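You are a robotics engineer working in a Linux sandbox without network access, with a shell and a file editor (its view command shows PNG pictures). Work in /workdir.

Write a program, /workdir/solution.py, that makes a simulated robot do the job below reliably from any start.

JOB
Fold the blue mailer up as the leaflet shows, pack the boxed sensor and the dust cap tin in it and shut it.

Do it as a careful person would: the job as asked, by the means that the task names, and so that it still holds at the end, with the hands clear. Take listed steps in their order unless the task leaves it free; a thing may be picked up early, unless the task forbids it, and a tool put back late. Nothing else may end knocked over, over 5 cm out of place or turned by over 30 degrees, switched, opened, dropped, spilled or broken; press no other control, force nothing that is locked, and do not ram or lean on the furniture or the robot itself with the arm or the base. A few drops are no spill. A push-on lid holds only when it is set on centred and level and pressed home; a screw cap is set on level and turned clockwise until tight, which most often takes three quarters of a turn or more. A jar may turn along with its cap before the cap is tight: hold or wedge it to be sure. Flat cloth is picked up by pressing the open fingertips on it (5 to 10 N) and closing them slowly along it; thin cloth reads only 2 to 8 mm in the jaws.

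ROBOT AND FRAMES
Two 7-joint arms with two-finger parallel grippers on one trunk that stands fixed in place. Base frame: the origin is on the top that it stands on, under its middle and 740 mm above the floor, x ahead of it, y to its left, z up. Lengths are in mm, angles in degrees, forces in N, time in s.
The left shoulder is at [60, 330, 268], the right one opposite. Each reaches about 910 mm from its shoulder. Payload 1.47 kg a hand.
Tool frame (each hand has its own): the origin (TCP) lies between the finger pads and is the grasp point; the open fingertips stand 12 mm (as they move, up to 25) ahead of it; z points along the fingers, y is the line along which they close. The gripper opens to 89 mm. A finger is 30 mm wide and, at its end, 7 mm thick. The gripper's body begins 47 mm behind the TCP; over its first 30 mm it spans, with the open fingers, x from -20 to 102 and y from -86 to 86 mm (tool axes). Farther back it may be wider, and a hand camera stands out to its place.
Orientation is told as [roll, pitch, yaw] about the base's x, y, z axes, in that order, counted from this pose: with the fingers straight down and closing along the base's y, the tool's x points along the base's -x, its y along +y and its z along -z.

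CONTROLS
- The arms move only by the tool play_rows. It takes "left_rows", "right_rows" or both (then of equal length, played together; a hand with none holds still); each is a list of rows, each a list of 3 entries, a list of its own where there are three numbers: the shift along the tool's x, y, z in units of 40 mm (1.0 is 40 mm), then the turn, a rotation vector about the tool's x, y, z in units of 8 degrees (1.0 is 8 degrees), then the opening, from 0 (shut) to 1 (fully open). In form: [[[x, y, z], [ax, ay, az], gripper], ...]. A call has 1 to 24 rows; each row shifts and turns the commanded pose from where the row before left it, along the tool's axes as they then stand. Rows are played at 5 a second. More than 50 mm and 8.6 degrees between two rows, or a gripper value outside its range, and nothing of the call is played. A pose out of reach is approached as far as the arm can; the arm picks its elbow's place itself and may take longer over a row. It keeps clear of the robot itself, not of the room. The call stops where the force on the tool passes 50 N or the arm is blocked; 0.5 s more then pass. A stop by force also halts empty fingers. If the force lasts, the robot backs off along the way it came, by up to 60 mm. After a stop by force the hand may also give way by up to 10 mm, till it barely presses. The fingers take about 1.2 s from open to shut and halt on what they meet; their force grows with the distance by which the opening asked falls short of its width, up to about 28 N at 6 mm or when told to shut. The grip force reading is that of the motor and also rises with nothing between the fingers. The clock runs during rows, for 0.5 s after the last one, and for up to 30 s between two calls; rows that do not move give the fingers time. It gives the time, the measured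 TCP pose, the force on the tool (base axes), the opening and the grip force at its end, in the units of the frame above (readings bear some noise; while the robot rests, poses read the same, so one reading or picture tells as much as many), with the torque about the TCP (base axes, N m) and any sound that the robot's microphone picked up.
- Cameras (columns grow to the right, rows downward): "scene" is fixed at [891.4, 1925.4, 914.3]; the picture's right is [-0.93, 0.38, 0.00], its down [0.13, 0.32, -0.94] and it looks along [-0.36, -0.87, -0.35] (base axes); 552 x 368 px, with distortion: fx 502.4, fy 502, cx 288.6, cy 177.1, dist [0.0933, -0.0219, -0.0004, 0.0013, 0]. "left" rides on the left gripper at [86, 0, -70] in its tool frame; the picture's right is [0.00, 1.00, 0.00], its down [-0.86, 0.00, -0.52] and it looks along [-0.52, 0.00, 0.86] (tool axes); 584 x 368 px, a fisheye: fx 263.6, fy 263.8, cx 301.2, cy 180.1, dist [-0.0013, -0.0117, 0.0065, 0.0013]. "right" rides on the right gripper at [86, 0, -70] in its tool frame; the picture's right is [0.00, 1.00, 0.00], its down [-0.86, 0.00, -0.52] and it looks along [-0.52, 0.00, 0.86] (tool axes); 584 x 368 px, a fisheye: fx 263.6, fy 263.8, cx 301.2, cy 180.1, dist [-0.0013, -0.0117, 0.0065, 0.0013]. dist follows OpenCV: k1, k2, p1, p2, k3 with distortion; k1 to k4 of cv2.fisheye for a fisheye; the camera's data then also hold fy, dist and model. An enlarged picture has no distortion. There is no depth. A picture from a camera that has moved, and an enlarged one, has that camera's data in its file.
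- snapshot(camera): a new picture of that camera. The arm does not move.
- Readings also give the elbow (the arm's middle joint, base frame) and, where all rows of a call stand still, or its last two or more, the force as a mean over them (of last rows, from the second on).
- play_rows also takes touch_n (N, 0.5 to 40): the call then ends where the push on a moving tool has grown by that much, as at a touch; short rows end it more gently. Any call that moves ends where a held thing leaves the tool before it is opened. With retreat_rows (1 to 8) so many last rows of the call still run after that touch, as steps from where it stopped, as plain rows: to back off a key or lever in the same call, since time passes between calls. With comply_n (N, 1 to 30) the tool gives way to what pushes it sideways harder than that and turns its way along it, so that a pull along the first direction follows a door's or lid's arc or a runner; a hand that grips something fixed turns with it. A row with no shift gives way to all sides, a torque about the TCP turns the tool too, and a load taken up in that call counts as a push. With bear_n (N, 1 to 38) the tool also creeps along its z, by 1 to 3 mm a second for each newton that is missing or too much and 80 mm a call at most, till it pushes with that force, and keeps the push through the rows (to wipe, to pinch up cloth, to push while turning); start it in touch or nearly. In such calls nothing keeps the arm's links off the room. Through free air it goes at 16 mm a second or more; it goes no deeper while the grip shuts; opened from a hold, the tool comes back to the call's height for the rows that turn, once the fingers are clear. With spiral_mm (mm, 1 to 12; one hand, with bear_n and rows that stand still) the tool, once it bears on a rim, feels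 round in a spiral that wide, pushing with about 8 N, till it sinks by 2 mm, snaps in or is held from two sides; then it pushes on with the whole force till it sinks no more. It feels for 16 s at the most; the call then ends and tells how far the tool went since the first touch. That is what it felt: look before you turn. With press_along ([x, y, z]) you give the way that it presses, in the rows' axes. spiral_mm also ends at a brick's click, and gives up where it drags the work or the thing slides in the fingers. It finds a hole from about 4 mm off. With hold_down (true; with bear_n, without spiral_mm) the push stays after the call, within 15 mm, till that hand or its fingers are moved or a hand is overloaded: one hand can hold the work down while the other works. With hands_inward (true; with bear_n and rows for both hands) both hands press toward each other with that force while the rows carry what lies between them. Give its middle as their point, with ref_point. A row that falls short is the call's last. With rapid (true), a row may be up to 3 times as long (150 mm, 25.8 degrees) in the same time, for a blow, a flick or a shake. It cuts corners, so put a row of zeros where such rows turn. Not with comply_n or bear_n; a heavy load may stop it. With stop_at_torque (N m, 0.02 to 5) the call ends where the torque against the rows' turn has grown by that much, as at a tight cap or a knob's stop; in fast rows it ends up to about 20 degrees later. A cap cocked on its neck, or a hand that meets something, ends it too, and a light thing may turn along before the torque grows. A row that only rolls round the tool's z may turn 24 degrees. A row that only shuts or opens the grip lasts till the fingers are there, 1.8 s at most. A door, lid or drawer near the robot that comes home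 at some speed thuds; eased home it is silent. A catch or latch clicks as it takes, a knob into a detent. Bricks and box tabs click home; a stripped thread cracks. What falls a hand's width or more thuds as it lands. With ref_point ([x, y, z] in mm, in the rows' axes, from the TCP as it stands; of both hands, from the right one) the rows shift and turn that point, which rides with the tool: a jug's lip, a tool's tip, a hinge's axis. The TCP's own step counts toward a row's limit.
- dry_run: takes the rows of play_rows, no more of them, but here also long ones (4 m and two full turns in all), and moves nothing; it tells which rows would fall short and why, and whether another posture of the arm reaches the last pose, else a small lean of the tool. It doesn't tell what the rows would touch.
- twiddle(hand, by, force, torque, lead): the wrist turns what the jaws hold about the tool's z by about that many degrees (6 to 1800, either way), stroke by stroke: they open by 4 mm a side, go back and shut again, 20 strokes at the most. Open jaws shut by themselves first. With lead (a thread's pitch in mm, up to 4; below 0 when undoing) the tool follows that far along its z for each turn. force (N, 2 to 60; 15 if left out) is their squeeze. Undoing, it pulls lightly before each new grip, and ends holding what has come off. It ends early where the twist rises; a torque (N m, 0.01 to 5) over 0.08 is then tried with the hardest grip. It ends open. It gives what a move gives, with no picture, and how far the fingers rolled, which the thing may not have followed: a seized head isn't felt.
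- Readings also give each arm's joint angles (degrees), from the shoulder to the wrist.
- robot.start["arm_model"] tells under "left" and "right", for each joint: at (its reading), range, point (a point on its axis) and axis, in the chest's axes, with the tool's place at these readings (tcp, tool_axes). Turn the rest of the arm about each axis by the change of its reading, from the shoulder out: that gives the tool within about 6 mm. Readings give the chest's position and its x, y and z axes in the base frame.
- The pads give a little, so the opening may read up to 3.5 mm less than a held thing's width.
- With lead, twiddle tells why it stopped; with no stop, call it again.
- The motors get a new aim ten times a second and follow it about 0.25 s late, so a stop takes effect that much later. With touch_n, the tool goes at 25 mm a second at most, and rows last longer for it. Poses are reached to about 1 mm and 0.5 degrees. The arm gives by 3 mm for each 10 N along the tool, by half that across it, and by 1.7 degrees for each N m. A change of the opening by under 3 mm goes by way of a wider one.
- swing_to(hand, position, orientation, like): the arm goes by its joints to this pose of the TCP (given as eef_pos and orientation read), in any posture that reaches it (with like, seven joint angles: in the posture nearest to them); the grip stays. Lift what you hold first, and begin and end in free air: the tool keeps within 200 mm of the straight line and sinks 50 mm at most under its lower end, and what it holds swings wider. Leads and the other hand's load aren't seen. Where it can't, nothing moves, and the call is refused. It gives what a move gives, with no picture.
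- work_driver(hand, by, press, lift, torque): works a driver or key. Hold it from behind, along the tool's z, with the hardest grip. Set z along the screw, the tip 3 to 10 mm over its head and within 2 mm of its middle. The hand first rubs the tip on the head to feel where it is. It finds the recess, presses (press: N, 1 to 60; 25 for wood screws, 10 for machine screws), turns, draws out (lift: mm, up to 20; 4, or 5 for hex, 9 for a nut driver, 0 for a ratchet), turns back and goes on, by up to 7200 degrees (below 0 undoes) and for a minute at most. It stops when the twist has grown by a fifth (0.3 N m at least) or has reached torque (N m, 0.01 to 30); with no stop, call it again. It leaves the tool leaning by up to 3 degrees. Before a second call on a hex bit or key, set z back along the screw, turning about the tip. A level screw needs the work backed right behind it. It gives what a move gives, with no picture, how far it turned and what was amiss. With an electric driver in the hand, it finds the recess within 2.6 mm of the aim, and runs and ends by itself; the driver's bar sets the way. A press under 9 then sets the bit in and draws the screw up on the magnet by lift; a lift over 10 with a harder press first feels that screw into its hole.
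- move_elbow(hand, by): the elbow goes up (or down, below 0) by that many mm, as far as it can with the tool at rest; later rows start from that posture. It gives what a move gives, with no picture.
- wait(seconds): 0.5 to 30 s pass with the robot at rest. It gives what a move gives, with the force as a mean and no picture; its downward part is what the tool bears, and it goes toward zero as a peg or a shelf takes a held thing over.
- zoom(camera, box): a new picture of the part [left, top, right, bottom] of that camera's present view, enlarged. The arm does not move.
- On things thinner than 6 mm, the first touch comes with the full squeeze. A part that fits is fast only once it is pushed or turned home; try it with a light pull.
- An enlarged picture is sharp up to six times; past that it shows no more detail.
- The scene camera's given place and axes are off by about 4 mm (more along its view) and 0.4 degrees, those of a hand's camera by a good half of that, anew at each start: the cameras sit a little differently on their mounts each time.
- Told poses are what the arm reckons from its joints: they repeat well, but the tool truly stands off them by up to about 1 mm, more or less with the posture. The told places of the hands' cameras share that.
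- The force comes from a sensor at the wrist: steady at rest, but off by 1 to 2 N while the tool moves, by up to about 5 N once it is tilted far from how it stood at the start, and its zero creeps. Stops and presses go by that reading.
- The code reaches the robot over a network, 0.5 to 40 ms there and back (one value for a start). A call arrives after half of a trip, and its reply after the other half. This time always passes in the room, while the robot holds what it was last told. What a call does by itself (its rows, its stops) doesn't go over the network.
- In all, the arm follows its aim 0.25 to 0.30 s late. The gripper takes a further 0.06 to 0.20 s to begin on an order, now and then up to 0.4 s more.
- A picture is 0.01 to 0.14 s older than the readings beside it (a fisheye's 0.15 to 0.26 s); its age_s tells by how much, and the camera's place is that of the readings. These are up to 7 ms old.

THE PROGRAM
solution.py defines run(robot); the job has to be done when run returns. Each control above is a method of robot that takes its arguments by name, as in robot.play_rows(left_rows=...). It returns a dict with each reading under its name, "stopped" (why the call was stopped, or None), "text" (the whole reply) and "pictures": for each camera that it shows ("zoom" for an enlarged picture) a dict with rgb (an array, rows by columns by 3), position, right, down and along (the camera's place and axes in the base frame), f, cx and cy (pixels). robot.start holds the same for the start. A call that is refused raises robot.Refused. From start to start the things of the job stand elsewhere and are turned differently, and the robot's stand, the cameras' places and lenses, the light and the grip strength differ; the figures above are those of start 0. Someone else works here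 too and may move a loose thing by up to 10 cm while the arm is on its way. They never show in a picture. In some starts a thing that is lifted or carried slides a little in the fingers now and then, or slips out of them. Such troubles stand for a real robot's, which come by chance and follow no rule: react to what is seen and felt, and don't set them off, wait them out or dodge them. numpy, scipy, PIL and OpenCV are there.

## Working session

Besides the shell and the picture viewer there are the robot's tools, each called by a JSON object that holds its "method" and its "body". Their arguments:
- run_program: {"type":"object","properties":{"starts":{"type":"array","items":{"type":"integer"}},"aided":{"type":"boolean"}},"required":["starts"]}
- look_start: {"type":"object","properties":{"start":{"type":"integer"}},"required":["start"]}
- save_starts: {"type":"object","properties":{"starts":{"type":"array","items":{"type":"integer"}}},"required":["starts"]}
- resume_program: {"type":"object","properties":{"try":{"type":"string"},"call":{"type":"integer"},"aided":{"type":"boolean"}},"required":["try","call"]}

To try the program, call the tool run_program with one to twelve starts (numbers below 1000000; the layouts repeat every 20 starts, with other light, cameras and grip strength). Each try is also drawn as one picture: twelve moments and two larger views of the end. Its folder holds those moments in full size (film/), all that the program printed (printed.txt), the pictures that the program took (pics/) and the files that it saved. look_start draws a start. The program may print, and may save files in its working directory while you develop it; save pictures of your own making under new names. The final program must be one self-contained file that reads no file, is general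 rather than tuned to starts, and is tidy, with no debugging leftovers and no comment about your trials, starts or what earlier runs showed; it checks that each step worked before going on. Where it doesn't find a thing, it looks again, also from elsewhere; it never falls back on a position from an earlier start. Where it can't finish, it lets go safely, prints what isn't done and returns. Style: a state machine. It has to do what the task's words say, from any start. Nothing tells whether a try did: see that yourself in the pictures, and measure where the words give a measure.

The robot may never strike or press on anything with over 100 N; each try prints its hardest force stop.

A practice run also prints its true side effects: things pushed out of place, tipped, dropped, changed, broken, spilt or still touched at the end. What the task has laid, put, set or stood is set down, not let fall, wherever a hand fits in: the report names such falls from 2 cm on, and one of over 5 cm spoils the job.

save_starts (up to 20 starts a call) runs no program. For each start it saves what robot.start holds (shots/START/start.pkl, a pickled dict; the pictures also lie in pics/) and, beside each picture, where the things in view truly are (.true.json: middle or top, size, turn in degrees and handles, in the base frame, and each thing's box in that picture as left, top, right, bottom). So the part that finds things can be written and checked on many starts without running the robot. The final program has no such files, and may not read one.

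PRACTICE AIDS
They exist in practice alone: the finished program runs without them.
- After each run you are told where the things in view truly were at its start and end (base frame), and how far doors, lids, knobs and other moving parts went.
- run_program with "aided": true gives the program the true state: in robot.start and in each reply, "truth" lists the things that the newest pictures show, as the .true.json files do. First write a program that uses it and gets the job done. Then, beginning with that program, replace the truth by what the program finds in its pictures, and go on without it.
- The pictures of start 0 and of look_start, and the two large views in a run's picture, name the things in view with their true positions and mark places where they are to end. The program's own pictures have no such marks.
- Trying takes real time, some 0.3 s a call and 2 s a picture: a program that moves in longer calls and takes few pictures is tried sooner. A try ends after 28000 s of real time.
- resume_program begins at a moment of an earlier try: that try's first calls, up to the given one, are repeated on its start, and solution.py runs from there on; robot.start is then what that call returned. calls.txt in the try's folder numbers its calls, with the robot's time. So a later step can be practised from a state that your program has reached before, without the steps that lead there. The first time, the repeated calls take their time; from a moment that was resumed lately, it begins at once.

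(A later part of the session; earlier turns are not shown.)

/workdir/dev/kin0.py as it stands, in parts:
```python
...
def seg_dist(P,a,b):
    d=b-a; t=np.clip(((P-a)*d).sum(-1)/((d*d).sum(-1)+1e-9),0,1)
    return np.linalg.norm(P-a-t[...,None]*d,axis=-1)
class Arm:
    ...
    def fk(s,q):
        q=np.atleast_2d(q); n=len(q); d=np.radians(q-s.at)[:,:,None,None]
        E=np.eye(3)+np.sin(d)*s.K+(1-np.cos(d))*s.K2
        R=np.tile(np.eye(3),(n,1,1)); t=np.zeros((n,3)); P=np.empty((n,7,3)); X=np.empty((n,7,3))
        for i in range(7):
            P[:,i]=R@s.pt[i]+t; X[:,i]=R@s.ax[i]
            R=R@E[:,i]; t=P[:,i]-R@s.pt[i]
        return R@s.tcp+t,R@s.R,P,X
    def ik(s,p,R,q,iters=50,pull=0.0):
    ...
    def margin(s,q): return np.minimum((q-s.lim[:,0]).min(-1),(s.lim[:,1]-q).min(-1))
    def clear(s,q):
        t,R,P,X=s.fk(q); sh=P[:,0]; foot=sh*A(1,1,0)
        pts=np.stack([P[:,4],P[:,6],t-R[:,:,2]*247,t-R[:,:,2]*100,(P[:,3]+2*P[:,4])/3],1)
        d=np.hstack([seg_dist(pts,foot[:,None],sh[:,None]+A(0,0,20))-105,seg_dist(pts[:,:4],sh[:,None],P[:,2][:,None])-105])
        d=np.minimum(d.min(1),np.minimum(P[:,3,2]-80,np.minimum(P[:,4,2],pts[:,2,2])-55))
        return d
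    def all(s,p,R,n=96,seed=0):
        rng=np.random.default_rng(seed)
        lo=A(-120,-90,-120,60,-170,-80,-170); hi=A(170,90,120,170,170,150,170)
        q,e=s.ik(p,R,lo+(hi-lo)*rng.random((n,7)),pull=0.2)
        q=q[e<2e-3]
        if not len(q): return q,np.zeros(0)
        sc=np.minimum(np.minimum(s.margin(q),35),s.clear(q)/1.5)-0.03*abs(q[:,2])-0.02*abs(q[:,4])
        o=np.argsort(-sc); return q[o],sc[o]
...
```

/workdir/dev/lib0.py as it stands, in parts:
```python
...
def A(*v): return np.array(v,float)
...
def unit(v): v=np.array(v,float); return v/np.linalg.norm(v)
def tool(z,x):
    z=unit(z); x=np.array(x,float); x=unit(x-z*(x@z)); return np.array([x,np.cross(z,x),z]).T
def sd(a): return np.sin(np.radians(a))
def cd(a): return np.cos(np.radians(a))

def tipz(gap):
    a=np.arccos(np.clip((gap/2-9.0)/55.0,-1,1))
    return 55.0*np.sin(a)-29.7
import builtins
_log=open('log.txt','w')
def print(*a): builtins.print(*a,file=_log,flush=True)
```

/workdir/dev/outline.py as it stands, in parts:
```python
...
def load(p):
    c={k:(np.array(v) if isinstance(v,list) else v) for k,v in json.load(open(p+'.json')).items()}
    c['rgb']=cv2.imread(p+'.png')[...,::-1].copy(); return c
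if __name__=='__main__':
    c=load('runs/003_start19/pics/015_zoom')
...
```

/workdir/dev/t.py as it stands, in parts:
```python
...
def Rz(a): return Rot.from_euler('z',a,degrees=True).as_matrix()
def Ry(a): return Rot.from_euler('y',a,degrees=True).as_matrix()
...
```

View /workdir/runs/015_start5/film.png

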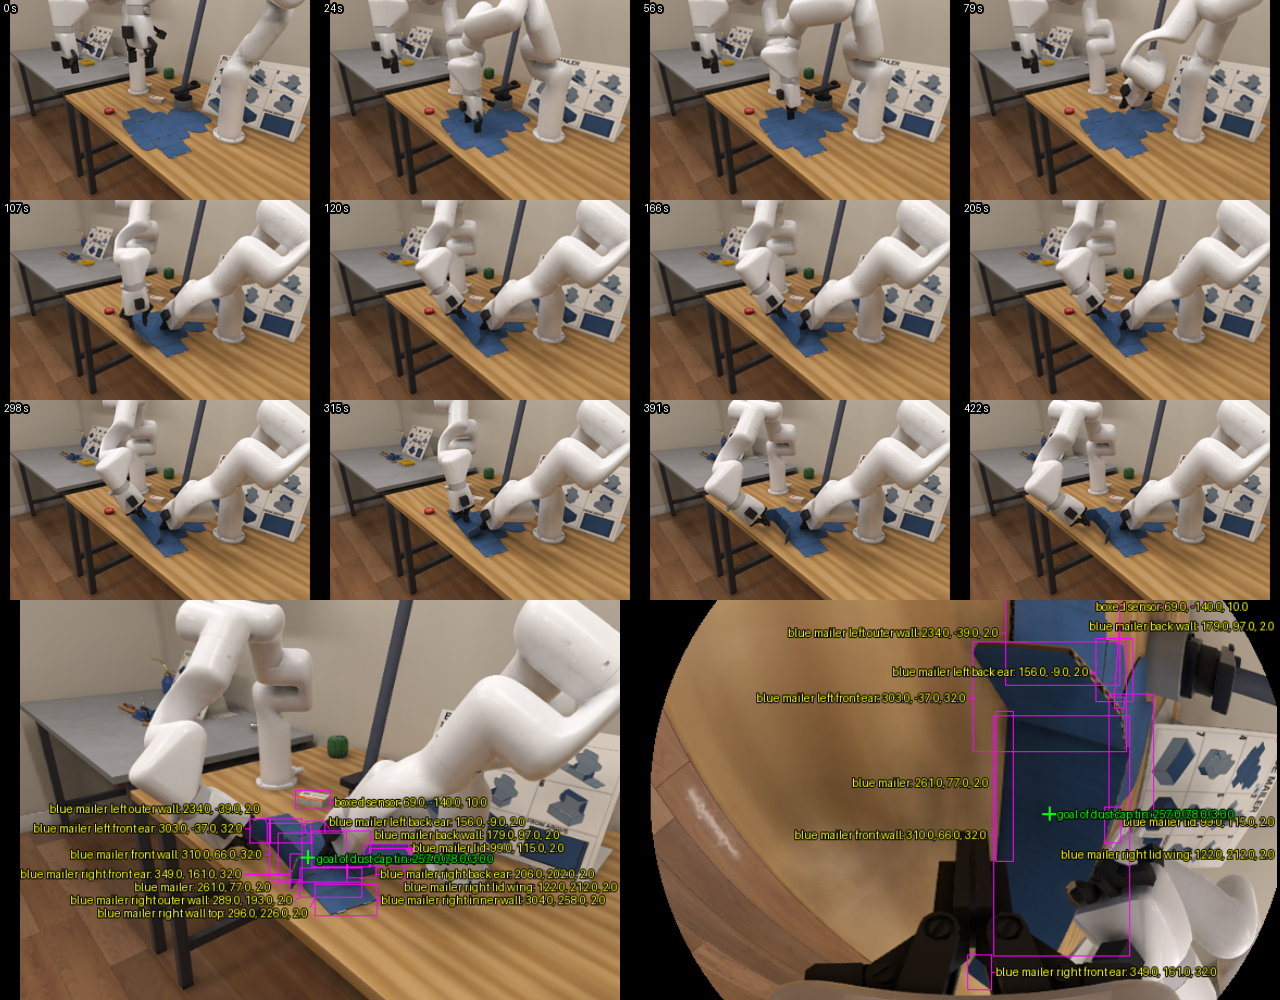

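```bash
cd /workdir && cat > dev/geo.py <<'E'
# dev-only: panels, hand hull, arm capsules, drawing
import pickle,cv2,numpy as np
from scipy.spatial.transform import Rotation as Rot
src=open('/workdir/dev/lib0.py').read().split('import builtins')[0]
exec(src); exec(open('/workdir/dev/kin0.py').read())
ST=pickle.load(open('/workdir/shots/6/start.pkl','rb')); ARM={h:Arm(ST,h) for h in('left','right')}
def rect(x0,x1,y0,y1): return [(x0,y0),(x1,y0),(x1,y1),(x0,y1)]
PAN={'floor':(None,None,None,rect(-88.3,88.3,-53.6,53.6)),
 'front':('floor',(0,-53.6),(-1,0),rect(-85,85,-114.3,-53.6)),
 'back':('floor',(0,53.6),(1,0),rect(-85,85,53.6,114.3)),
 'lid':('back',(0,114.3),(1,0),rect(-76,76,114.3,218)),
 'tuck':('lid',(0,218),(1,0),[(-70.5,218),(70.5,218),(70.5,250),(64,265),(49,271),(-49,271),(-64,265),(-70.5,250)])}
for s,n in((1,'+'),(-1,'-')):
    m=lambda P,t=1:[(s*x,t*y) for x,y in P]
    ear=[(85,56.5),(130,56.5),(133.5,60),(133.5,97),(109,111.5),(85,113)]
    PAN['fe'+n]=('front',(85*s,0),(0,-s),m(ear,-1)); PAN['be'+n]=('back',(85*s,0),(0,-s),m(ear))
    PAN['out'+n]=('floor',(88.3*s,0),(0,-s),m(rect(88.3,149.4,-55,55)))
    PAN['top'+n]=('out'+n,(149.4*s,0),(0,-s),m(rect(149.4,156.2,-50.5,50.5)))
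    PAN['in'+n]=('top'+n,(156.2*s,0),(0,-s),m([(156.2,-50.5),(213.5,-47.5),(213.5,47.5),(156.2,50.5)]))
    PAN['wing'+n]=('lid',(77*s,0),(0,-s),m([(77,116),(95,122),(110,137),(122,153),(128,161),(128,192),(77,210)]))
def panels(ang,c=A(0,0,0),M=np.eye(3)):
    T={}
    for n,(par,pt,ax,poly) in PAN.items():
        if par is None: T[n]=(M,c); continue
        a=ang.get(n,ang.get(n.rstrip('+-'),0)); E=Rot.from_rotvec(A(*ax,0)*a,degrees=True).as_matrix(); p=A(*pt,1.5)
        R,t=T[par]; T[n]=(R@E,t+R@(p-E@p))
    return T
def poly_dist(P,poly):
    V=np.array(poly,float); W=np.roll(V,-1,0); d=W-V; r=P[:,None,:]-V
    t=np.clip((r*d).sum(-1)/(d*d).sum(-1),0,1); D=np.linalg.norm(r-t[...,None]*d,axis=-1).min(1)
    cr=d[:,0]*r[...,1]-d[:,1]*r[...,0]
    return np.where((cr>=0).all(1)|(cr<=0).all(1),0,D)
def panel_dist(P,T,n):
    R,t=T[n]; L=(P-t)@R
    return np.hypot(poly_dist(L[:,:2],PAN[n][3]),L[:,2]-1.5)-1.5
def prism(poly,axis,lo,hi):
    return np.array([np.insert(np.array(p,float),axis,v) for p in poly for v in(lo,hi)])
def hand_parts(gap):
    t=tipz(gap); g=gap/2; k=np.clip(gap/88.8,0,1); ky=np.interp(gap,[0,40,88.8],[52,68,86]); kz=np.interp(gap,[0,40,88.8],[-38,-47,-66]); out={}
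    for s,n in((1,'+'),(-1,'-')):
        f=lambda P:[(s*y,z) for y,z in P]
        out['pad'+n]=prism(f([(g,t),(g+6,t),(g+6,t-40),(g,t-40)]),0,-16,16)
        out['fin'+n]=prism(f([(g+6,t),(g+13,t-9),(g+30,t-58),(g+20,t-66),(g+3,t-46)]),0,-10,10)
        out['knu'+n]=prism(f([(g+20,t-55),(ky,kz+3),(ky,kz-12),(50,-55-30*k),(g+20,t-66)]),0,-8,8)
    out['body']=np.vstack([prism(rect(-25,30,-52,52),2,-47,-47),prism(rect(-38,38,-45,45),2,-150,-150)])
    out['wrist']=prism([(40*cd(a),40*sd(a)) for a in range(0,360,45)],2,-150,-215)
    out['cam']=prism([(75,-76),(95,-64),(112,-87),(92,-100)],1,-15,15)
    out['brk']=prism([(35,-115),(83,-83),(87,-93),(37,-128)],1,-6,6)
    out['dark']=prism(rect(-58,-33,-20,20),2,-120,-80)
    return out
from scipy.spatial import ConvexHull
from functools import lru_cache
@lru_cache(200)
def hand_pts(gap):
    P=[];N=[];H={}
    for n,V in hand_parts(gap).items():
        V=np.unique(V,axis=0); h=ConvexHull(V); H[n]=(V,h); q=[]
        for a,b,c in V[h.simplices]:
            m=int(max(np.linalg.norm(a-b),np.linalg.norm(a-c),np.linalg.norm(b-c))/(4 if n[:3] in('pad','fin') else 8))+1
            q+=[(a*i+b*j+c*(m-i-j))/m for i in range(m+1) for j in range(m+1-i)]
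        q=np.array(q); q=q[np.unique(np.round(q/(2.5 if n[:3] in('pad','fin') else 6)),axis=0,return_index=True)[1]]; q=np.vstack([q,V])
        P.append(q); N+=[n]*len(q)
    return np.vstack(P),np.array(N),H
def hand_world(tip,R,gap):
    P,N,H=hand_pts(round(float(gap),0)); return (P-A(0,0,tipz(gap)))@R.T+tip,N
def hits(pose,ang,c=A(0,0,0),M=np.eye(3),lim=5,skip=()):
    P,N=hand_world(*pose); T=panels(ang,c,M); out={}
    for n in list(T)+['table']:
        d=P[:,2] if n=='table' else panel_dist(P,T,n)
        for k in np.unique(N[d<lim]):
            if (k[:3],n) not in skip and (k[:3],n.rstrip('+-')) not in skip: out[(str(k),n)]=round(float(d[N==k].min()),1)
    return out
from scipy.spatial import cKDTree
def hand_gap(a,b): return cKDTree(hand_world(*a)[0]).query(hand_world(*b)[0])[0].min()
def caps(h,q):
    t,R,P,X=ARM[h].fk(q); t,R,P=t[0],R[0],P[0]; w=t-R[:,2]*247
    k=P[3]+0.25*(P[4]-P[3])
    return [(P[0]*A(1,1,0),P[0],62),(P[0],P[2],52),(P[2],P[3],55),(P[3],P[4],52),(P[4],w,50),(w,t-R[:,2]*90,48)]
def segseg(a,b,c,d): return seg_dist(a+np.linspace(0,1,14)[:,None]*(b-a),c,d).min()
def arm_gap(ql,qr): return min(segseg(a,b,c,d)-r-s for a,b,r in caps('left',ql) for c,d,s in caps('right',qr))
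POLE=[(A(0,0,0),A(0,0,60),47),(A(-10,0,110),A(-60,0,110),55),(A(-40,0,100),A(-200,0,900),20)]
def pole_gap(h,q): return min(segseg(a,b,c,d)-r-s for a,b,r in caps(h,q)[1:] for c,d,s in POLE)
def follow(h,poses,seed=None,n=48):
    """Best joint path along world poses; returns (score, qs)."""
    a=ARM[h]; tcp=lambda w:w[0]-w[1][:,2]*tipz(w[2]); mid=len(poses)//2
    q0=a.all(tcp(poses[mid]),poses[mid][1],n=n)[0] if seed is None else np.atleast_2d(seed)
    if not len(q0): return -99,None
    keep=[0]
    for i in range(1,len(q0)):
        if min(abs(q0[i]-q0[j]).max() for j in keep)>25: keep.append(i)
    q0=q0[keep[:8]]; Q=np.zeros((len(poses),)+q0.shape); S=np.full(len(q0),99.)
    for rng in (range(mid,len(poses)),range(mid,-1,-1)):
        q=q0
        for i in rng:
            q1,e=a.ik(tcp(poses[i]),poses[i][1],q,iters=14,pull=0.1); Q[i]=q1
            S=np.minimum(S,np.where((e<5e-3)&(abs(q1-q).max(1)<60),np.minimum(a.margin(q1),a.clear(q1)+10),-99)); q=q1
    i=np.argmax(np.minimum(S,30)-0.02*abs(Q[mid][:,2])-0.02*abs(Q[mid][:,4])); return S[i],Q[:,i]
def draw(ang,poses,view,size=420,scale=1.0,c=A(0,0,0),M=np.eye(3),centre=A(0,0,70),qs={},label=''):
    az,el=view; fw=-A(cd(el)*cd(az),cd(el)*sd(az),sd(el)); rt=unit(np.cross(fw,A(0,0,1))); dn=np.cross(fw,rt)
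    im=np.full((size,size,3),255,'u1'); zb=np.full((size,size),1e9); yy,xx=np.mgrid[:size,:size]
    def tri(V,col):
        d=V-centre; u=np.c_[d@rt,d@dn]*scale+size/2; z=d@fw; n=np.cross(V[1]-V[0],V[2]-V[0]); L=np.linalg.norm(n)
        G=np.c_[u,np.ones(3)]
        if L<1e-6 or abs(np.linalg.det(G))<1e-3: return
        x0,y0=np.clip(u.min(0).astype(int),0,size); x1,y1=np.clip(u.max(0).astype(int)+2,0,size)
        if x1<=x0 or y1<=y0: return
        B=np.dstack([xx[y0:y1,x0:x1],yy[y0:y1,x0:x1],np.ones((y1-y0,x1-x0))])@np.linalg.inv(G); Z=B@z; m=(B>=-1e-6).all(-1)&(Z<zb[y0:y1,x0:x1])
        zb[y0:y1,x0:x1][m]=Z[m]; im[y0:y1,x0:x1][m]=np.array(col)*(0.5+0.5*abs(n@unit(A(.3,.55,.8)))/L)
    def solid(V,col):
        for s in ConvexHull(V).simplices: tri(V[s],col)
    for n,(R,t) in panels(ang,c,M).items(): solid(prism(PAN[n][3],2,0,3)@R.T+t,{'fe':(255,200,90),'be':(255,200,90),'wi':(160,230,120),'tu':(230,160,230),'in':(250,230,170)}.get(n[:2],(240,160,90)))
    for i,(tip,R,gap) in enumerate(poses):
        for n,(V,h) in hand_pts(round(float(gap),0))[2].items(): solid((V-A(0,0,tipz(gap)))@R.T+tip,(90,90,220) if n[:3]=='pad' else (150,150,150) if n[:3] in('fin','knu','cam','dar') else (220,220,220))
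    ball=np.array([(cd(a)*cd(e),sd(a)*cd(e),sd(e)) for a in range(0,360,45) for e in(-60,0,60)])
    for a,b,r in [k for h,q in qs.items() for k in caps(h,q)[:-1]]+(POLE if qs else []): solid(np.vstack([a+ball*r,b+ball*r]),(200,215,215))
    cv2.putText(im,label,(4,14),0,0.45,(0,0,0),1); return im
def sheet(ims,cols,name='/workdir/pics/g.png'):
    ims=ims+[ims[0]*0]*(-len(ims)%cols); cv2.imwrite(name,np.vstack([np.hstack(ims[i:i+cols]) for i in range(0,len(ims),cols)]))
E
cat > dev/g1.py <<'E'
exec(open('/workdir/dev/geo.py').read())
for lean,az in((0,0),(30,0),(55,0),(55,180),(55,90),(55,-90)):
    print('left arm; lean',lean,'wrist toward az',az,' rows x, cols y',list(range(-200,301,50)))
    for x in range(100,351,50):
        row=[]
        for y in range(-200,301,50):
            z=-A(sd(lean)*cd(az),sd(lean)*sd(az),cd(lean)); s=[]
            for k in(1,-1):
                R=tool(z,k*A(-sd(az),cd(az),0)); q,sc=ARM['left'].all(A(x,y,20)-25*z,R,n=24); s.append(sc[0] if len(sc) else -99)
            row.append(max(s))
        print(x,' '.join(f'{v:4.0f}' for v in row))
E
time python3 dev/g1.py
```

```text
left arm; lean 0 wrist toward az 0  rows x, cols y [-200, -150, -100, -50, 0, 50, 100, 150, 200, 250, 300]
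100   35   35   35   34   30   30   21   13   10  -14  -99
150   35   35   35   35   30   30   28   16   12    6  -11
200   35   35   35   35   31   30   30   21   14   10   10
250   35   35   35   35   33   30   30   29   25   21   19
300   35   35   35   35   35   31   30   30   30   29   27
350   35   35   35   35   35   35   31   30   30   30   30
left arm; lean 30 wrist toward az 0  rows x, cols y [-200, -150, -100, -50, 0, 50, 100, 150, 200, 250, 300]
100   34   34   34   34   34   32   31   28   21   12   -2
150   34   34   34   34   34   31   30   31   30   26   24
200   34   34   34   34   34   34   31   28   29   29   28
250   34   34   34   34   34   34   34   33   31   29   27
300   34   34   34   34   34   34   34   34   34   34   34
350   34   34   34   34   34   34   34   34   34   34   34
left arm; lean 55 wrist toward az 0  rows x, cols y [-200, -150, -100, -50, 0, 50, 100, 150, 200, 250, 300]
100   34   34   34   34   34   34   33   30   26   26   22
150   34   34   34   34   34   34   34   34   31   31   29
200   34   34   34   34   34   34   34   34   34   34   34
250   34   34   34   34   34   34   34   34   34   34   34
300   34   34   34   34   34   34   34   34   34   34   34
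350  -99   34   34   34   34   34   34   34   34   34   34
left arm; lean 55 wrist toward az 180  rows x, cols y [-200, -150, -100, -50, 0, 50, 100, 150, 200, 250, 300]
100   34   34   34   34   34   31   27   28   23   -4  -26
150   34   34   34   34   34   31   32   25   14  -20  -52
200   34   34   34   34   33   33   28   20   11  -20  -54
250   34   34   33   33   33   33   26   17    9  -17  -44
300   33   33   33   33   33   33   24   15    7  -20  -51
350   33   33   33   33   33   33   24   16   10   -4  -26
left arm; lean 55 wrist toward az 90  rows x, cols y [-200, -150, -100, -50, 0, 50, 100, 150, 200, 250, 300]
100   33   25   17    9    1  -29  -48  -37  -45  -42  -16
150   35   27   20   14    9   -3  -15   -8  -12  -11    5
200   34   29   26   20   15   12   11   13   18   22   31
250   34   34   30   27   22   19   18   21   25   31   32
300   34   34   34   31   30   28   28   30   32   32   32
350   34   34   34   34   33   33   33   33   33   32   32
left arm; lean 55 wrist toward az -90  rows x, cols y [-200, -150, -100, -50, 0, 50, 100, 150, 200, 250, 300]
100  -99  -99   35   35   35   35   35   35   35   26   18
150  -99  -99   35   35   35   35   35   35   35   28   25
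200  -99  -99   35   35   35   35   35   35   35   32   27
250  -99  -99   35   35   35   35   35   35   34   34   29
300  -99  -99   30   35   35   35   35   34   34   34   33
350  -99  -99  -99   35   35   34   34   34   34   34   34
real	0m12.265s
user	0m12.318s
sys	0m0.064s
```

```bash
cd /workdir && cat > dev/ops.py <<'E'
UP=A(0,0,1)
def lean_tool(out,lean,cam):
    """Tool whose wrist leans toward `out`; n points from its middle to the finger on that side."""
    out=unit(out); return tool(-(sd(lean)*out+cd(lean)*UP),cam*np.cross(UP,out)),cd(lean)*out-sd(lean)*UP
def at(point,out,lean,cam,gap,off=0):
    """Pose that has the place `off` along n on the line of the fingertips at point."""
    R,n=lean_tool(out,lean,cam); return (A(*point)-off*n,R,gap)
def hold_pose(x,y,out,lean,cam,z=3): return at((x,y,z),out,lean,cam,0,6)
def ear_path(s,e,cam,top=160):
    out=A(s,0,0); P=lambda x,y,z=14.5:at((s*x,e*y,z),out,50,cam,0,-6)
    def Q(a,r): 
        x=85+r*cd(a)+1.5*sd(a); y=56-r*sd(a)+1.5*cd(a); return P(x,y+(16 if a<90 else -16))
    return [P(175,88,50),P(150,88),P(120,88)]+[Q(0,35),Q(25,35),Q(50,35),Q(78,38),Q(100,26),Q(115,30),Q(130,32),Q(145,34),Q(top,34)],[Q(135,34),Q(110,30),P(100,12),P(150,12,50)]
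def roll_path(s,cam):
    out=A(s,0,0)
    def arc(a,r,lean): return at((s*(88.3+r*cd(a)+1.5*sd(a)),0,max(12,1.5+r*sd(a)-1.5*cd(a))),out,lean,cam,0,-6)
    raise_=[at((s*240,0,12),out,50,cam,0,-6),at((s*196,0,12),out,50,cam,0,-6)]+[arc(a,107,l) for a,l in((12,50),(25,50),(40,50),(55,45),(70,35),(85,25))]
    def over(a,r,lean,gap): return at((s*(84+r*cd(a)+1.5*sd(a)),0,62.6+r*sd(a)-1.5*cd(a)),out,lean,cam,gap,-gap/2-6)
    roll=[over(100,44,20,0),over(120,44,14,15),over(140,44,8,30),over(160,44,4,42),over(180,44,0,44)]
    T=lambda gap,z,x=91.5:at((s*x,0,z),out,0,cam,gap,gap/2)
    return raise_,roll,[T(42,55),T(40,40),T(36,24),T(24,20),T(12,20,90)]
E
cat > dev/g2.py <<'E'
exec(open('/workdir/dev/geo.py').read()); exec(open('/workdir/dev/ops.py').read())
def world(P,K): M=Rz(K[2]); return [(A(K[0],K[1],0)+M@p,M@R,g) for p,R,g in P]
def report(name,h,P,K,other=None):
    W=world(P,K); s,q=follow(h,W)
    t=f'{name} {h}: score {s:.0f}'
    if q is not None:
        t+=f' pole {min(pole_gap(h,k) for k in q):.0f} q {q[len(q)//2].round()} J7 {q[:,6].min():.0f}..{q[:,6].max():.0f}'
        if other is not None: t+=f' arms {min(arm_gap(*((k,other[1]) if h=="left" else (other[1],k))) for k in q):.0f} hands {min(hand_gap(w,other[0]) for w in W):.0f}'
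    print(t); return (W[0],q[0]) if q is not None else None
if __name__=='__main__':
    K0=(265,60,130); K1=(255,20,90); F=A(0,-1,0); B=A(0,1,0)
    for cam in(1,-1):
        print('cam',cam)
        report('overbend','left',[at((30,-53.6-36*cd(a),1.5+36*sd(a)),F,90-a,cam,3) for a in range(90,150,11)],K0)
        report('carry','left',[at((30,-53.6,36),F,0,cam,3)],K1)
        for out,lean in(((1,0,0),20),((1,-1,0),35),((0,-1,0),35)):
            o=report(f'hold side {out}','left',[hold_pose(150,0,out,lean,cam)],K0)
            for c2 in(1,-1): report(f'   back raise cam{c2}','right',[at((20,53.6+r*cd(a),r*sd(a)),B,l,c2,44,22) for a,r,l in((0,217,5),(20,217,5),(45,215,5),(70,200,5),(90,197,5),(120,200,20),(150,200,30))],K0,o)
    for cam in(1,-1):
      for s,h,g in((1,'left','right'),(-1,'right','left')):
        o=report(f'hold floor cam{cam}',g,[hold_pose(-s*45,0,(-s,0,0),20,cam*s)],K1)
        for c2 in (1,-1):
            for e in(1,-1): a,b=ear_path(s,e,c2*s); report(f'   ear {e} cam{c2}',h,a+b,K1,o)
            report(f'   side cam{c2}',h,[at((s*216,0,0),(s,0,0),5,c2*s,44,22)]+sum(roll_path(s,c2*s),[]),K1,o)
E
time python3 dev/g2.py
```

```text
cam 1
overbend left: score 27 pole 27 q [ -21.   62.   93.  149.  -81.  100. -104.] J7 -134..-91
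carry left: score 33 pole 222 q [ 68.   0. -20. 148.   0.  31. 138.] J7 138..138
hold side (1, 0, 0) left: score 6 pole 152 q [ 55. -19.  22. 175. 159.  -5. 137.] J7 137..137
   back raise cam1 right: score 21 pole 8 q [ -37.  -40.   81.  117. -138.  -70. -101.] J7 -115..-99 arms 73 hands 86
   back raise cam-1 right: score 12 pole 8 q [  -8.  -66.   61.  139.   54.   84. -103.] J7 -117..-88 arms 34 hands 46
hold side (1, -1, 0) left: score 9 pole 196 q [ 100.  -28. -126.  172. -144.  -12.  -67.] J7 -67..-67
   back raise cam1 right: score 21 pole 8 q [ -37.  -40.   81.  117. -138.  -70. -101.] J7 -115..-99 arms 109 hands 86
   back raise cam-1 right: score 12 pole 8 q [  -8.  -66.   61.  139.   54.   84. -103.] J7 -117..-88 arms 109 hands 40
hold side (0, -1, 0) left: score 31 pole 208 q [   4.   23.    2.  150. -141.  -39.  -82.] J7 -82..-82
   back raise cam1 right: score 21 pole 8 q [ -37.  -40.   81.  117. -138.  -70. -101.] J7 -115..-99 arms 42 hands 39
   back raise cam-1 right: score 12 pole 8 q [  -8.  -66.   61.  139.   54.   84. -103.] J7 -117..-88 arms 42 hands 2
cam -1
overbend left: score 27 pole 27 q [-21.  62.  93. 149. -81. 100.  76.] J7 46..89
carry left: score 33 pole 222 q [ 52.   0.  -4. 148.   0.  31. -42.] J7 -42..-42
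hold side (1, 0, 0) left: score 5 pole 152 q [  43.  -20.   -5.  176. -151.   -5. -130.] J7 -130..-130
   back raise cam1 right: score 21 pole 8 q [ -37.  -40.   81.  117. -138.  -70. -101.] J7 -115..-99 arms 62 hands 86
   back raise cam-1 right: score 12 pole 8 q [  -8.  -66.   61.  139.   54.   84. -103.] J7 -117..-88 arms 62 hands 46
hold side (1, -1, 0) left: score 5 pole 196 q [ -75.   23.   44.  176. -126.  -15.   88.] J7 88..88
   back raise cam1 right: score 21 pole 8 q [ -37.  -40.   81.  117. -138.  -70. -101.] J7 -115..-99 arms 109 hands 68
   back raise cam-1 right: score 12 pole 8 q [  -8.  -66.   61.  139.   54.   84. -103.] J7 -117..-88 arms 109 hands 40
hold side (0, -1, 0) left: score 30 pole 208 q [  13.   23.   -8.  151. -137.  -41.   93.] J7 93..93
   back raise cam1 right: score 21 pole 8 q [ -37.  -40.   81.  117. -138.  -70. -101.] J7 -115..-99 arms 42 hands 30
   back raise cam-1 right: score 12 pole 8 q [  -8.  -66.   61.  139.   54.   84. -103.] J7 -117..-88 arms 42 hands 2
hold floor cam1 right: score 34 pole 168 q [ 92.  25. -59. 147. -96. -37. 141.] J7 141..141
   ear 1 cam1 left: score 9 pole 188 q [ -71.   58.   46.  161. -126.   -4.  -86.] J7 -102..-86 arms 131 hands 82
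   ear -1 cam1 left: score 23 pole 227 q [ -66.   55.   46.  157. -122.   -9.  -85.] J7 -92..-73 arms 131 hands 82
   side cam1 left: score -99 pole 179 q [ 96. -74. -68. 167. -63.  59. -97.] J7 -172..-86 arms 58 hands 21
   ear 1 cam-1 left: score 7 pole 188 q [ -74.   58.   45.  164. -117.   -2.   82.] J7 67..89 arms 131 hands 82
   ear -1 cam-1 left: score 20 pole 227 q [ -67.   54.   45.  160. -112.   -8.   82.] J7 77..104 arms 131 hands 82
   side cam-1 left: score 4 pole 88 q [-18. -64.  57. 166.  73.  75. -11.] J7 -78..4 arms 58 hands 21
hold floor cam1 left: score 30 pole 180 q [  51.   12.  -24.  151. -109.  -24.  140.] J7 140..140
   ear 1 cam1 right: score 7 pole 159 q [ -69.   68.   52.  160. -130.    7.  -78.] J7 -97..-77 arms 131 hands 82
   ear -1 cam1 right: score 22 pole 207 q [ -65.   65.   52.  156. -126.    3.  -79.] J7 -88..-73 arms 131 hands 82
   side cam1 right: score -99 pole 169 q [108. -69. -71. 162. -66.  55. -89.] J7 -168..-82 arms 58 hands 21
   ear 1 cam-1 right: score -0 pole 159 q [ -74.   72.   51.  162. -123.   12.   91.] J7 72..95 arms 131 hands 82
   ear -1 cam-1 right: score 21 pole 207 q [ -70.   69.   53.  158. -118.    8.   90.] J7 81..104 arms 131 hands 82
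   side cam-1 right: score -99 pole 169 q [106. -64. -70. 163. -63.  51.  89.] J7 6..93 arms 58 hands 21
hold floor cam-1 right: score 39 pole 168 q [  38.   15.   -1.  142. -122.  -19.  -18.] J7 -18..-18
   ear 1 cam1 left: score 9 pole 188 q [ -71.   58.   46.  161. -126.   -4.  -86.] J7 -102..-86 arms 131 hands 82
   ear -1 cam1 left: score 23 pole 227 q [ -66.   55.   46.  157. -122.   -9.  -85.] J7 -92..-73 arms 131 hands 82
   side cam1 left: score -99 pole 179 q [ 96. -74. -68. 167. -63.  59. -97.] J7 -172..-86 arms 58 hands 21
   ear 1 cam-1 left: score 7 pole 188 q [ -74.   58.   45.  164. -117.   -2.   82.] J7 67..89 arms 131 hands 82
   ear -1 cam-1 left: score 20 pole 227 q [ -67.   54.   45.  160. -112.   -8.   82.] J7 77..104 arms 131 hands 82
   side cam-1 left: score 4 pole 88 q [-18. -64.  57. 166.  73.  75. -11.] J7 -78..4 arms 58 hands 21
hold floor cam-1 left: score 33 pole 180 q [  16.   12.   14.  148. -125.  -18.  -23.] J7 -23..-23
   ear 1 cam1 right: score 7 pole 159 q [ -69.   68.   52.  160. -130.    7.  -78.] J7 -97..-77 arms 131 hands 82
   ear -1 cam1 right: score 22 pole 207 q [ -65.   65.   52.  156. -126.    3.  -79.] J7 -88..-73 arms 131 hands 82
   side cam1 right: score -99 pole 169 q [108. -69. -71. 162. -66.  55. -89.] J7 -168..-82 arms 58 hands 21
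   ear 1 cam-1 right: score -0 pole 159 q [ -74.   72.   51.  162. -123.   12.   91.] J7 72..95 arms 131 hands 82
   ear -1 cam-1 right: score 21 pole 207 q [ -70.   69.   53.  158. -118.    8.   90.] J7 81..104 arms 131 hands 82
   side cam-1 right: score -99 pole 169 q [106. -64. -70. 163. -63.  51.  89.] J7 6..93 arms 58 hands 21
real	0m9.450s
user	0m9.454s
sys	0m0.080s
```

```bash
cd /workdir && cat >> dev/ops.py <<'E'
def pinch_pose(x,z,side,cam,gap=3,y=-53.6):
    """Across the front wall, the wrist leaning by `side` degrees toward +x."""
    return (A(x,y,z),Ry(side)@lean_tool((0,-1,0),0,cam)[0],gap)
E
cat > dev/g3.py <<'E'
exec(open('/workdir/dev/g2.py').read().split("if __name__")[0])
F=A(0,-1,0); B=A(0,1,0)
for K in((260,55,122),(260,80,130)):
  print('K',K)
  for out,lean in(((1,-1,0),30),((1,-2,0),30)):
    o=report(f'hold side {out}','left',[hold_pose(170,0,out,lean,1)],K)
    report(f'   back raise','right',[at((20,53.6+r*cd(a),r*sd(a)),B,l,1,44,22) for a,r,l in((0,217,5),(20,217,5),(45,215,5),(70,200,5),(90,197,5),(120,200,20),(150,200,30))],K,o)
  for cam in(1,-1): o=report(f'pinch cam{cam}','left',[pinch_pose(40,34,20,cam)],K); print(np.round(pinch_pose(40,34,20,cam)[1][:,0],1))
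  for cam in(1,-1):
    o=report(f'pinch cam{cam}','left',[pinch_pose(40,34,20,cam)],K)
    for c2 in (1,-1):
        for e in(1,-1): a,b=ear_path(-1,e,c2); report(f'   ear {e} cam{c2} {a[0][1][:,0].round(1)}','right',a+b,K,o)
        report(f'   side cam{c2}','right',[at((-216,0,0),(-1,0,0),5,c2,44,22)]+sum(roll_path(-1,c2),[]),K,o)
for c2 in(1,-1):
  for bw in (80,90):
    print('cam',c2,'back',bw)
    for w,a in zip(ear_path(-1,1,c2)[0],(0,0,0,0,25,50,78,100,115,130,145,160)): print('  ',a,hits(w,{'front':85,'back':bw,'be-':a},lim=3,skip=[('pad','be'),('pad','out'),('pad','floor')]),end='')
    print()
E
time python3 dev/g3.py
```

```text
K (260, 55, 122)
hold side (1, -1, 0) left: score 14 pole 212 q [ 102.  -24. -114.  166. -161.  -18.  -42.] J7 -42..-42
   back raise right: score 20 pole -26 q [ -36.  -42.   82.  116. -137.  -71.  -91.] J7 -106..-87 arms 119 hands 96
hold side (1, -2, 0) left: score 20 pole 217 q [ -27.   15.   20.  161. -141.  -30.  -76.] J7 -76..-76
   back raise right: score 20 pole -26 q [ -36.  -42.   82.  116. -137.  -71.  -91.] J7 -106..-87 arms 98 hands 79
pinch cam1 left: score 28 pole 211 q [  75.   -3.  -49.  153. -143.  -15.  -67.] J7 -67..-67
[ 0.9  0.  -0.3]
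pinch cam-1 left: score 27 pole 211 q [  57.   -2.  -32.  154. -139.  -15.  108.] J7 108..108
[-0.9  0.   0.3]
pinch cam1 left: score 28 pole 211 q [  75.   -3.  -49.  153. -143.  -15.  -67.] J7 -67..-67
   ear 1 cam1 [ 0. -1.  0.] right: score 30 pole 231 q [  16.   44.    0.  122. -116.  -55.  106.] J7 93..109 arms 149 hands 100
   ear -1 cam1 [ 0. -1.  0.] right: score 43 pole 265 q [ 14.  21.  15. 138.  66.  50. -61.] J7 -61..-52 arms 137 hands 82
   side cam1 right: score 32 pole 207 q [ 43.  -7.  -0. 145.  30.  42. -11.] J7 -70..23 arms 64 hands 33
   ear 1 cam-1 [-0.  1.  0.] right: score 31 pole 231 q [  19.   44.   -4.  122. -114.  -57.  -75.] J7 -87..-70 arms 149 hands 100
   ear -1 cam-1 [-0.  1.  0.] right: score 42 pole 265 q [ -9.  25.  38. 139.  58.  42. 124.] J7 122..130 arms 137 hands 82
   side cam-1 right: score 27 pole 207 q [-20.  59.  91. 117. 130. -60.  58.] J7 6..72 arms 32 hands 33
pinch cam-1 left: score 27 pole 211 q [  57.   -2.  -32.  154. -139.  -15.  108.] J7 108..108
   ear 1 cam1 [ 0. -1.  0.] right: score 30 pole 231 q [  16.   44.    0.  122. -116.  -55.  106.] J7 93..109 arms 149 hands 88
   ear -1 cam1 [ 0. -1.  0.] right: score 43 pole 265 q [ 14.  21.  15. 138.  66.  50. -61.] J7 -61..-52 arms 137 hands 80
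   side cam1 right: score 32 pole 207 q [ 43.  -7.  -0. 145.  30.  42. -11.] J7 -70..23 arms 64 hands 3
   ear 1 cam-1 [-0.  1.  0.] right: score 31 pole 231 q [  19.   44.   -4.  122. -114.  -57.  -75.] J7 -87..-70 arms 149 hands 90
   ear -1 cam-1 [-0.  1.  0.] right: score 42 pole 265 q [ -9.  25.  38. 139.  58.  42. 124.] J7 122..130 arms 137 hands 80
   side cam-1 right: score 27 pole 207 q [-20.  59.  91. 117. 130. -60.  58.] J7 6..72 arms 32 hands 4
K (260, 80, 130)
hold side (1, -1, 0) left: score 7 pole 207 q [  85.  -19. -114.  174. -153.  -16.  -60.] J7 -60..-60
   back raise right: score 19 pole -11 q [ -40.  -41.   85.  113. -137.  -71.  -99.] J7 -111..-96 arms 119 hands 96
hold side (1, -2, 0) left: score 15 pole 212 q [ 114.  -18. -128.  166. -155.  -23.  -61.] J7 -61..-61
   back raise right: score 19 pole -11 q [ -40.  -41.   85.  113. -137.  -71.  -99.] J7 -111..-96 arms 98 hands 79
pinch cam1 left: score 22 pole 212 q [  29.   -7.   -7.  159. -141.  -13.  -64.] J7 -64..-64
[ 0.9  0.  -0.3]
pinch cam-1 left: score 19 pole 212 q [   7.   -8.   11.  162. -127.  -15.   98.] J7 98..98
[-0.9  0.   0.3]
pinch cam1 left: score 22 pole 212 q [  29.   -7.   -7.  159. -141.  -13.  -64.] J7 -64..-64
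   ear 1 cam1 [ 0. -1.  0.] right: score 36 pole 242 q [ 32.  23.  -0. 133.  64.  57. -62.] J7 -70..-59 arms 149 hands 100
   ear -1 cam1 [ 0. -1.  0.] right: score 53 pole 265 q [ 27.  26.   5. 128.  62.  56. -58.] J7 -59..-51 arms 137 hands 82
   side cam1 right: score 42 pole 216 q [ 46.   0.  -1. 136.  29.  46. -16.] J7 -66..16 arms 64 hands 33
   ear 1 cam-1 [-0.  1.  0.] right: score 35 pole 242 q [ -1.  27.  33. 135.  52.  46. 126.] J7 115..126 arms 149 hands 100
   ear -1 cam-1 [-0.  1.  0.] right: score 43 pole 265 q [  3.  29.  30. 130.  51.  47. 128.] J7 125..132 arms 137 hands 82
   side cam-1 right: score 30 pole -10 q [ 121.   85. -106.  130.   89.  114.  132.] J7 101..145 arms 64 hands 33
pinch cam-1 left: score 19 pole 212 q [   7.   -8.   11.  162. -127.  -15.   98.] J7 98..98
   ear 1 cam1 [ 0. -1.  0.] right: score 36 pole 242 q [ 32.  23.  -0. 133.  64.  57. -62.] J7 -70..-59 arms 149 hands 88
   ear -1 cam1 [ 0. -1.  0.] right: score 53 pole 265 q [ 27.  26.   5. 128.  62.  56. -58.] J7 -59..-51 arms 137 hands 80
   side cam1 right: score 42 pole 216 q [ 46.   0.  -1. 136.  29.  46. -16.] J7 -66..16 arms 64 hands 3
   ear 1 cam-1 [-0.  1.  0.] right: score 35 pole 242 q [ -1.  27.  33. 135.  52.  46. 126.] J7 115..126 arms 149 hands 90
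   ear -1 cam-1 [-0.  1.  0.] right: score 43 pole 265 q [  3.  29.  30. 130.  51.  47. 128.] J7 125..132 arms 137 hands 80
   side cam-1 right: score 30 pole -10 q [ 121.   85. -106.  130.   89.  114.  132.] J7 101..145 arms 64 hands 4
cam 1 back 80
   0 {}   0 {}   0 {}   0 {('fin-', 'be-'): 1.0}   25 {('fin+', 'out-'): 2.3}   50 {('fin+', 'out-'): 2.3}   78 {('fin-', 'be-'): 1.4, ('fin+', 'out-'): 2.3}   100 {('fin+', 'floor'): 2.5, ('fin-', 'be-'): 0.9, ('fin+', 'out-'): 2.3}   115 {('fin+', 'floor'): 2.3, ('fin-', 'be-'): 2.3, ('fin+', 'out-'): 2.6}   130 {('fin+', 'floor'): 2.3}   145 {('fin+', 'floor'): 2.3}   160 {('fin+', 'floor'): 2.3}
cam 1 back 90
   0 {}   0 {}   0 {}   0 {}   25 {('fin+', 'out-'): 2.3}   50 {('fin+', 'out-'): 2.3}   78 {('fin-', 'be-'): 1.7, ('fin+', 'out-'): 2.3, ('body', 'wing-'): -0.3}   100 {('fin+', 'floor'): 2.5, ('fin-', 'be-'): 0.6, ('fin+', 'out-'): 2.3}   115 {('fin+', 'floor'): 2.3, ('fin-', 'be-'): 1.5, ('fin+', 'out-'): 2.6}   130 {('fin+', 'floor'): 2.3, ('fin-', 'be-'): 2.3}   145 {('fin+', 'floor'): 2.3, ('fin-', 'be-'): 2.9, ('body', 'wing-'): 1.1}   160 {('fin+', 'floor'): 2.3, ('body', 'lid'): 1.8, ('body', 'wing-'): -1.3}
cam -1 back 80
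   0 {}   0 {}   0 {}   0 {('fin+', 'be-'): 1.0}   25 {('fin-', 'out-'): 2.3}   50 {('fin-', 'out-'): 2.3}   78 {('fin+', 'be-'): 1.4, ('fin-', 'out-'): 2.3}   100 {('fin-', 'floor'): 2.5, ('fin+', 'be-'): 0.9, ('fin-', 'out-'): 2.3}   115 {('fin-', 'floor'): 2.3, ('fin+', 'be-'): 2.3, ('fin-', 'out-'): 2.6}   130 {('fin-', 'floor'): 2.3}   145 {('fin-', 'floor'): 2.3}   160 {('fin-', 'floor'): 2.3}
cam -1 back 90
   0 {}   0 {}   0 {}   0 {}   25 {('fin-', 'out-'): 2.3}   50 {('fin-', 'out-'): 2.3}   78 {('fin+', 'be-'): 1.7, ('fin-', 'out-'): 2.3, ('body', 'wing-'): 1.8}   100 {('fin-', 'floor'): 2.5, ('fin+', 'be-'): 0.6, ('fin-', 'out-'): 2.3}   115 {('fin-', 'floor'): 2.3, ('fin+', 'be-'): 1.5, ('fin-', 'out-'): 2.6}   130 {('fin-', 'floor'): 2.3, ('fin+', 'be-'): 2.3}   145 {('fin-', 'floor'): 2.3, ('fin+', 'be-'): 2.9, ('body', 'wing-'): -1.2}   160 {('fin-', 'floor'): 2.3, ('body', 'lid'): 2.9, ('body', 'wing-'): -0.9}
real	0m10.755s
user	0m10.634s
sys	0m0.244s
```

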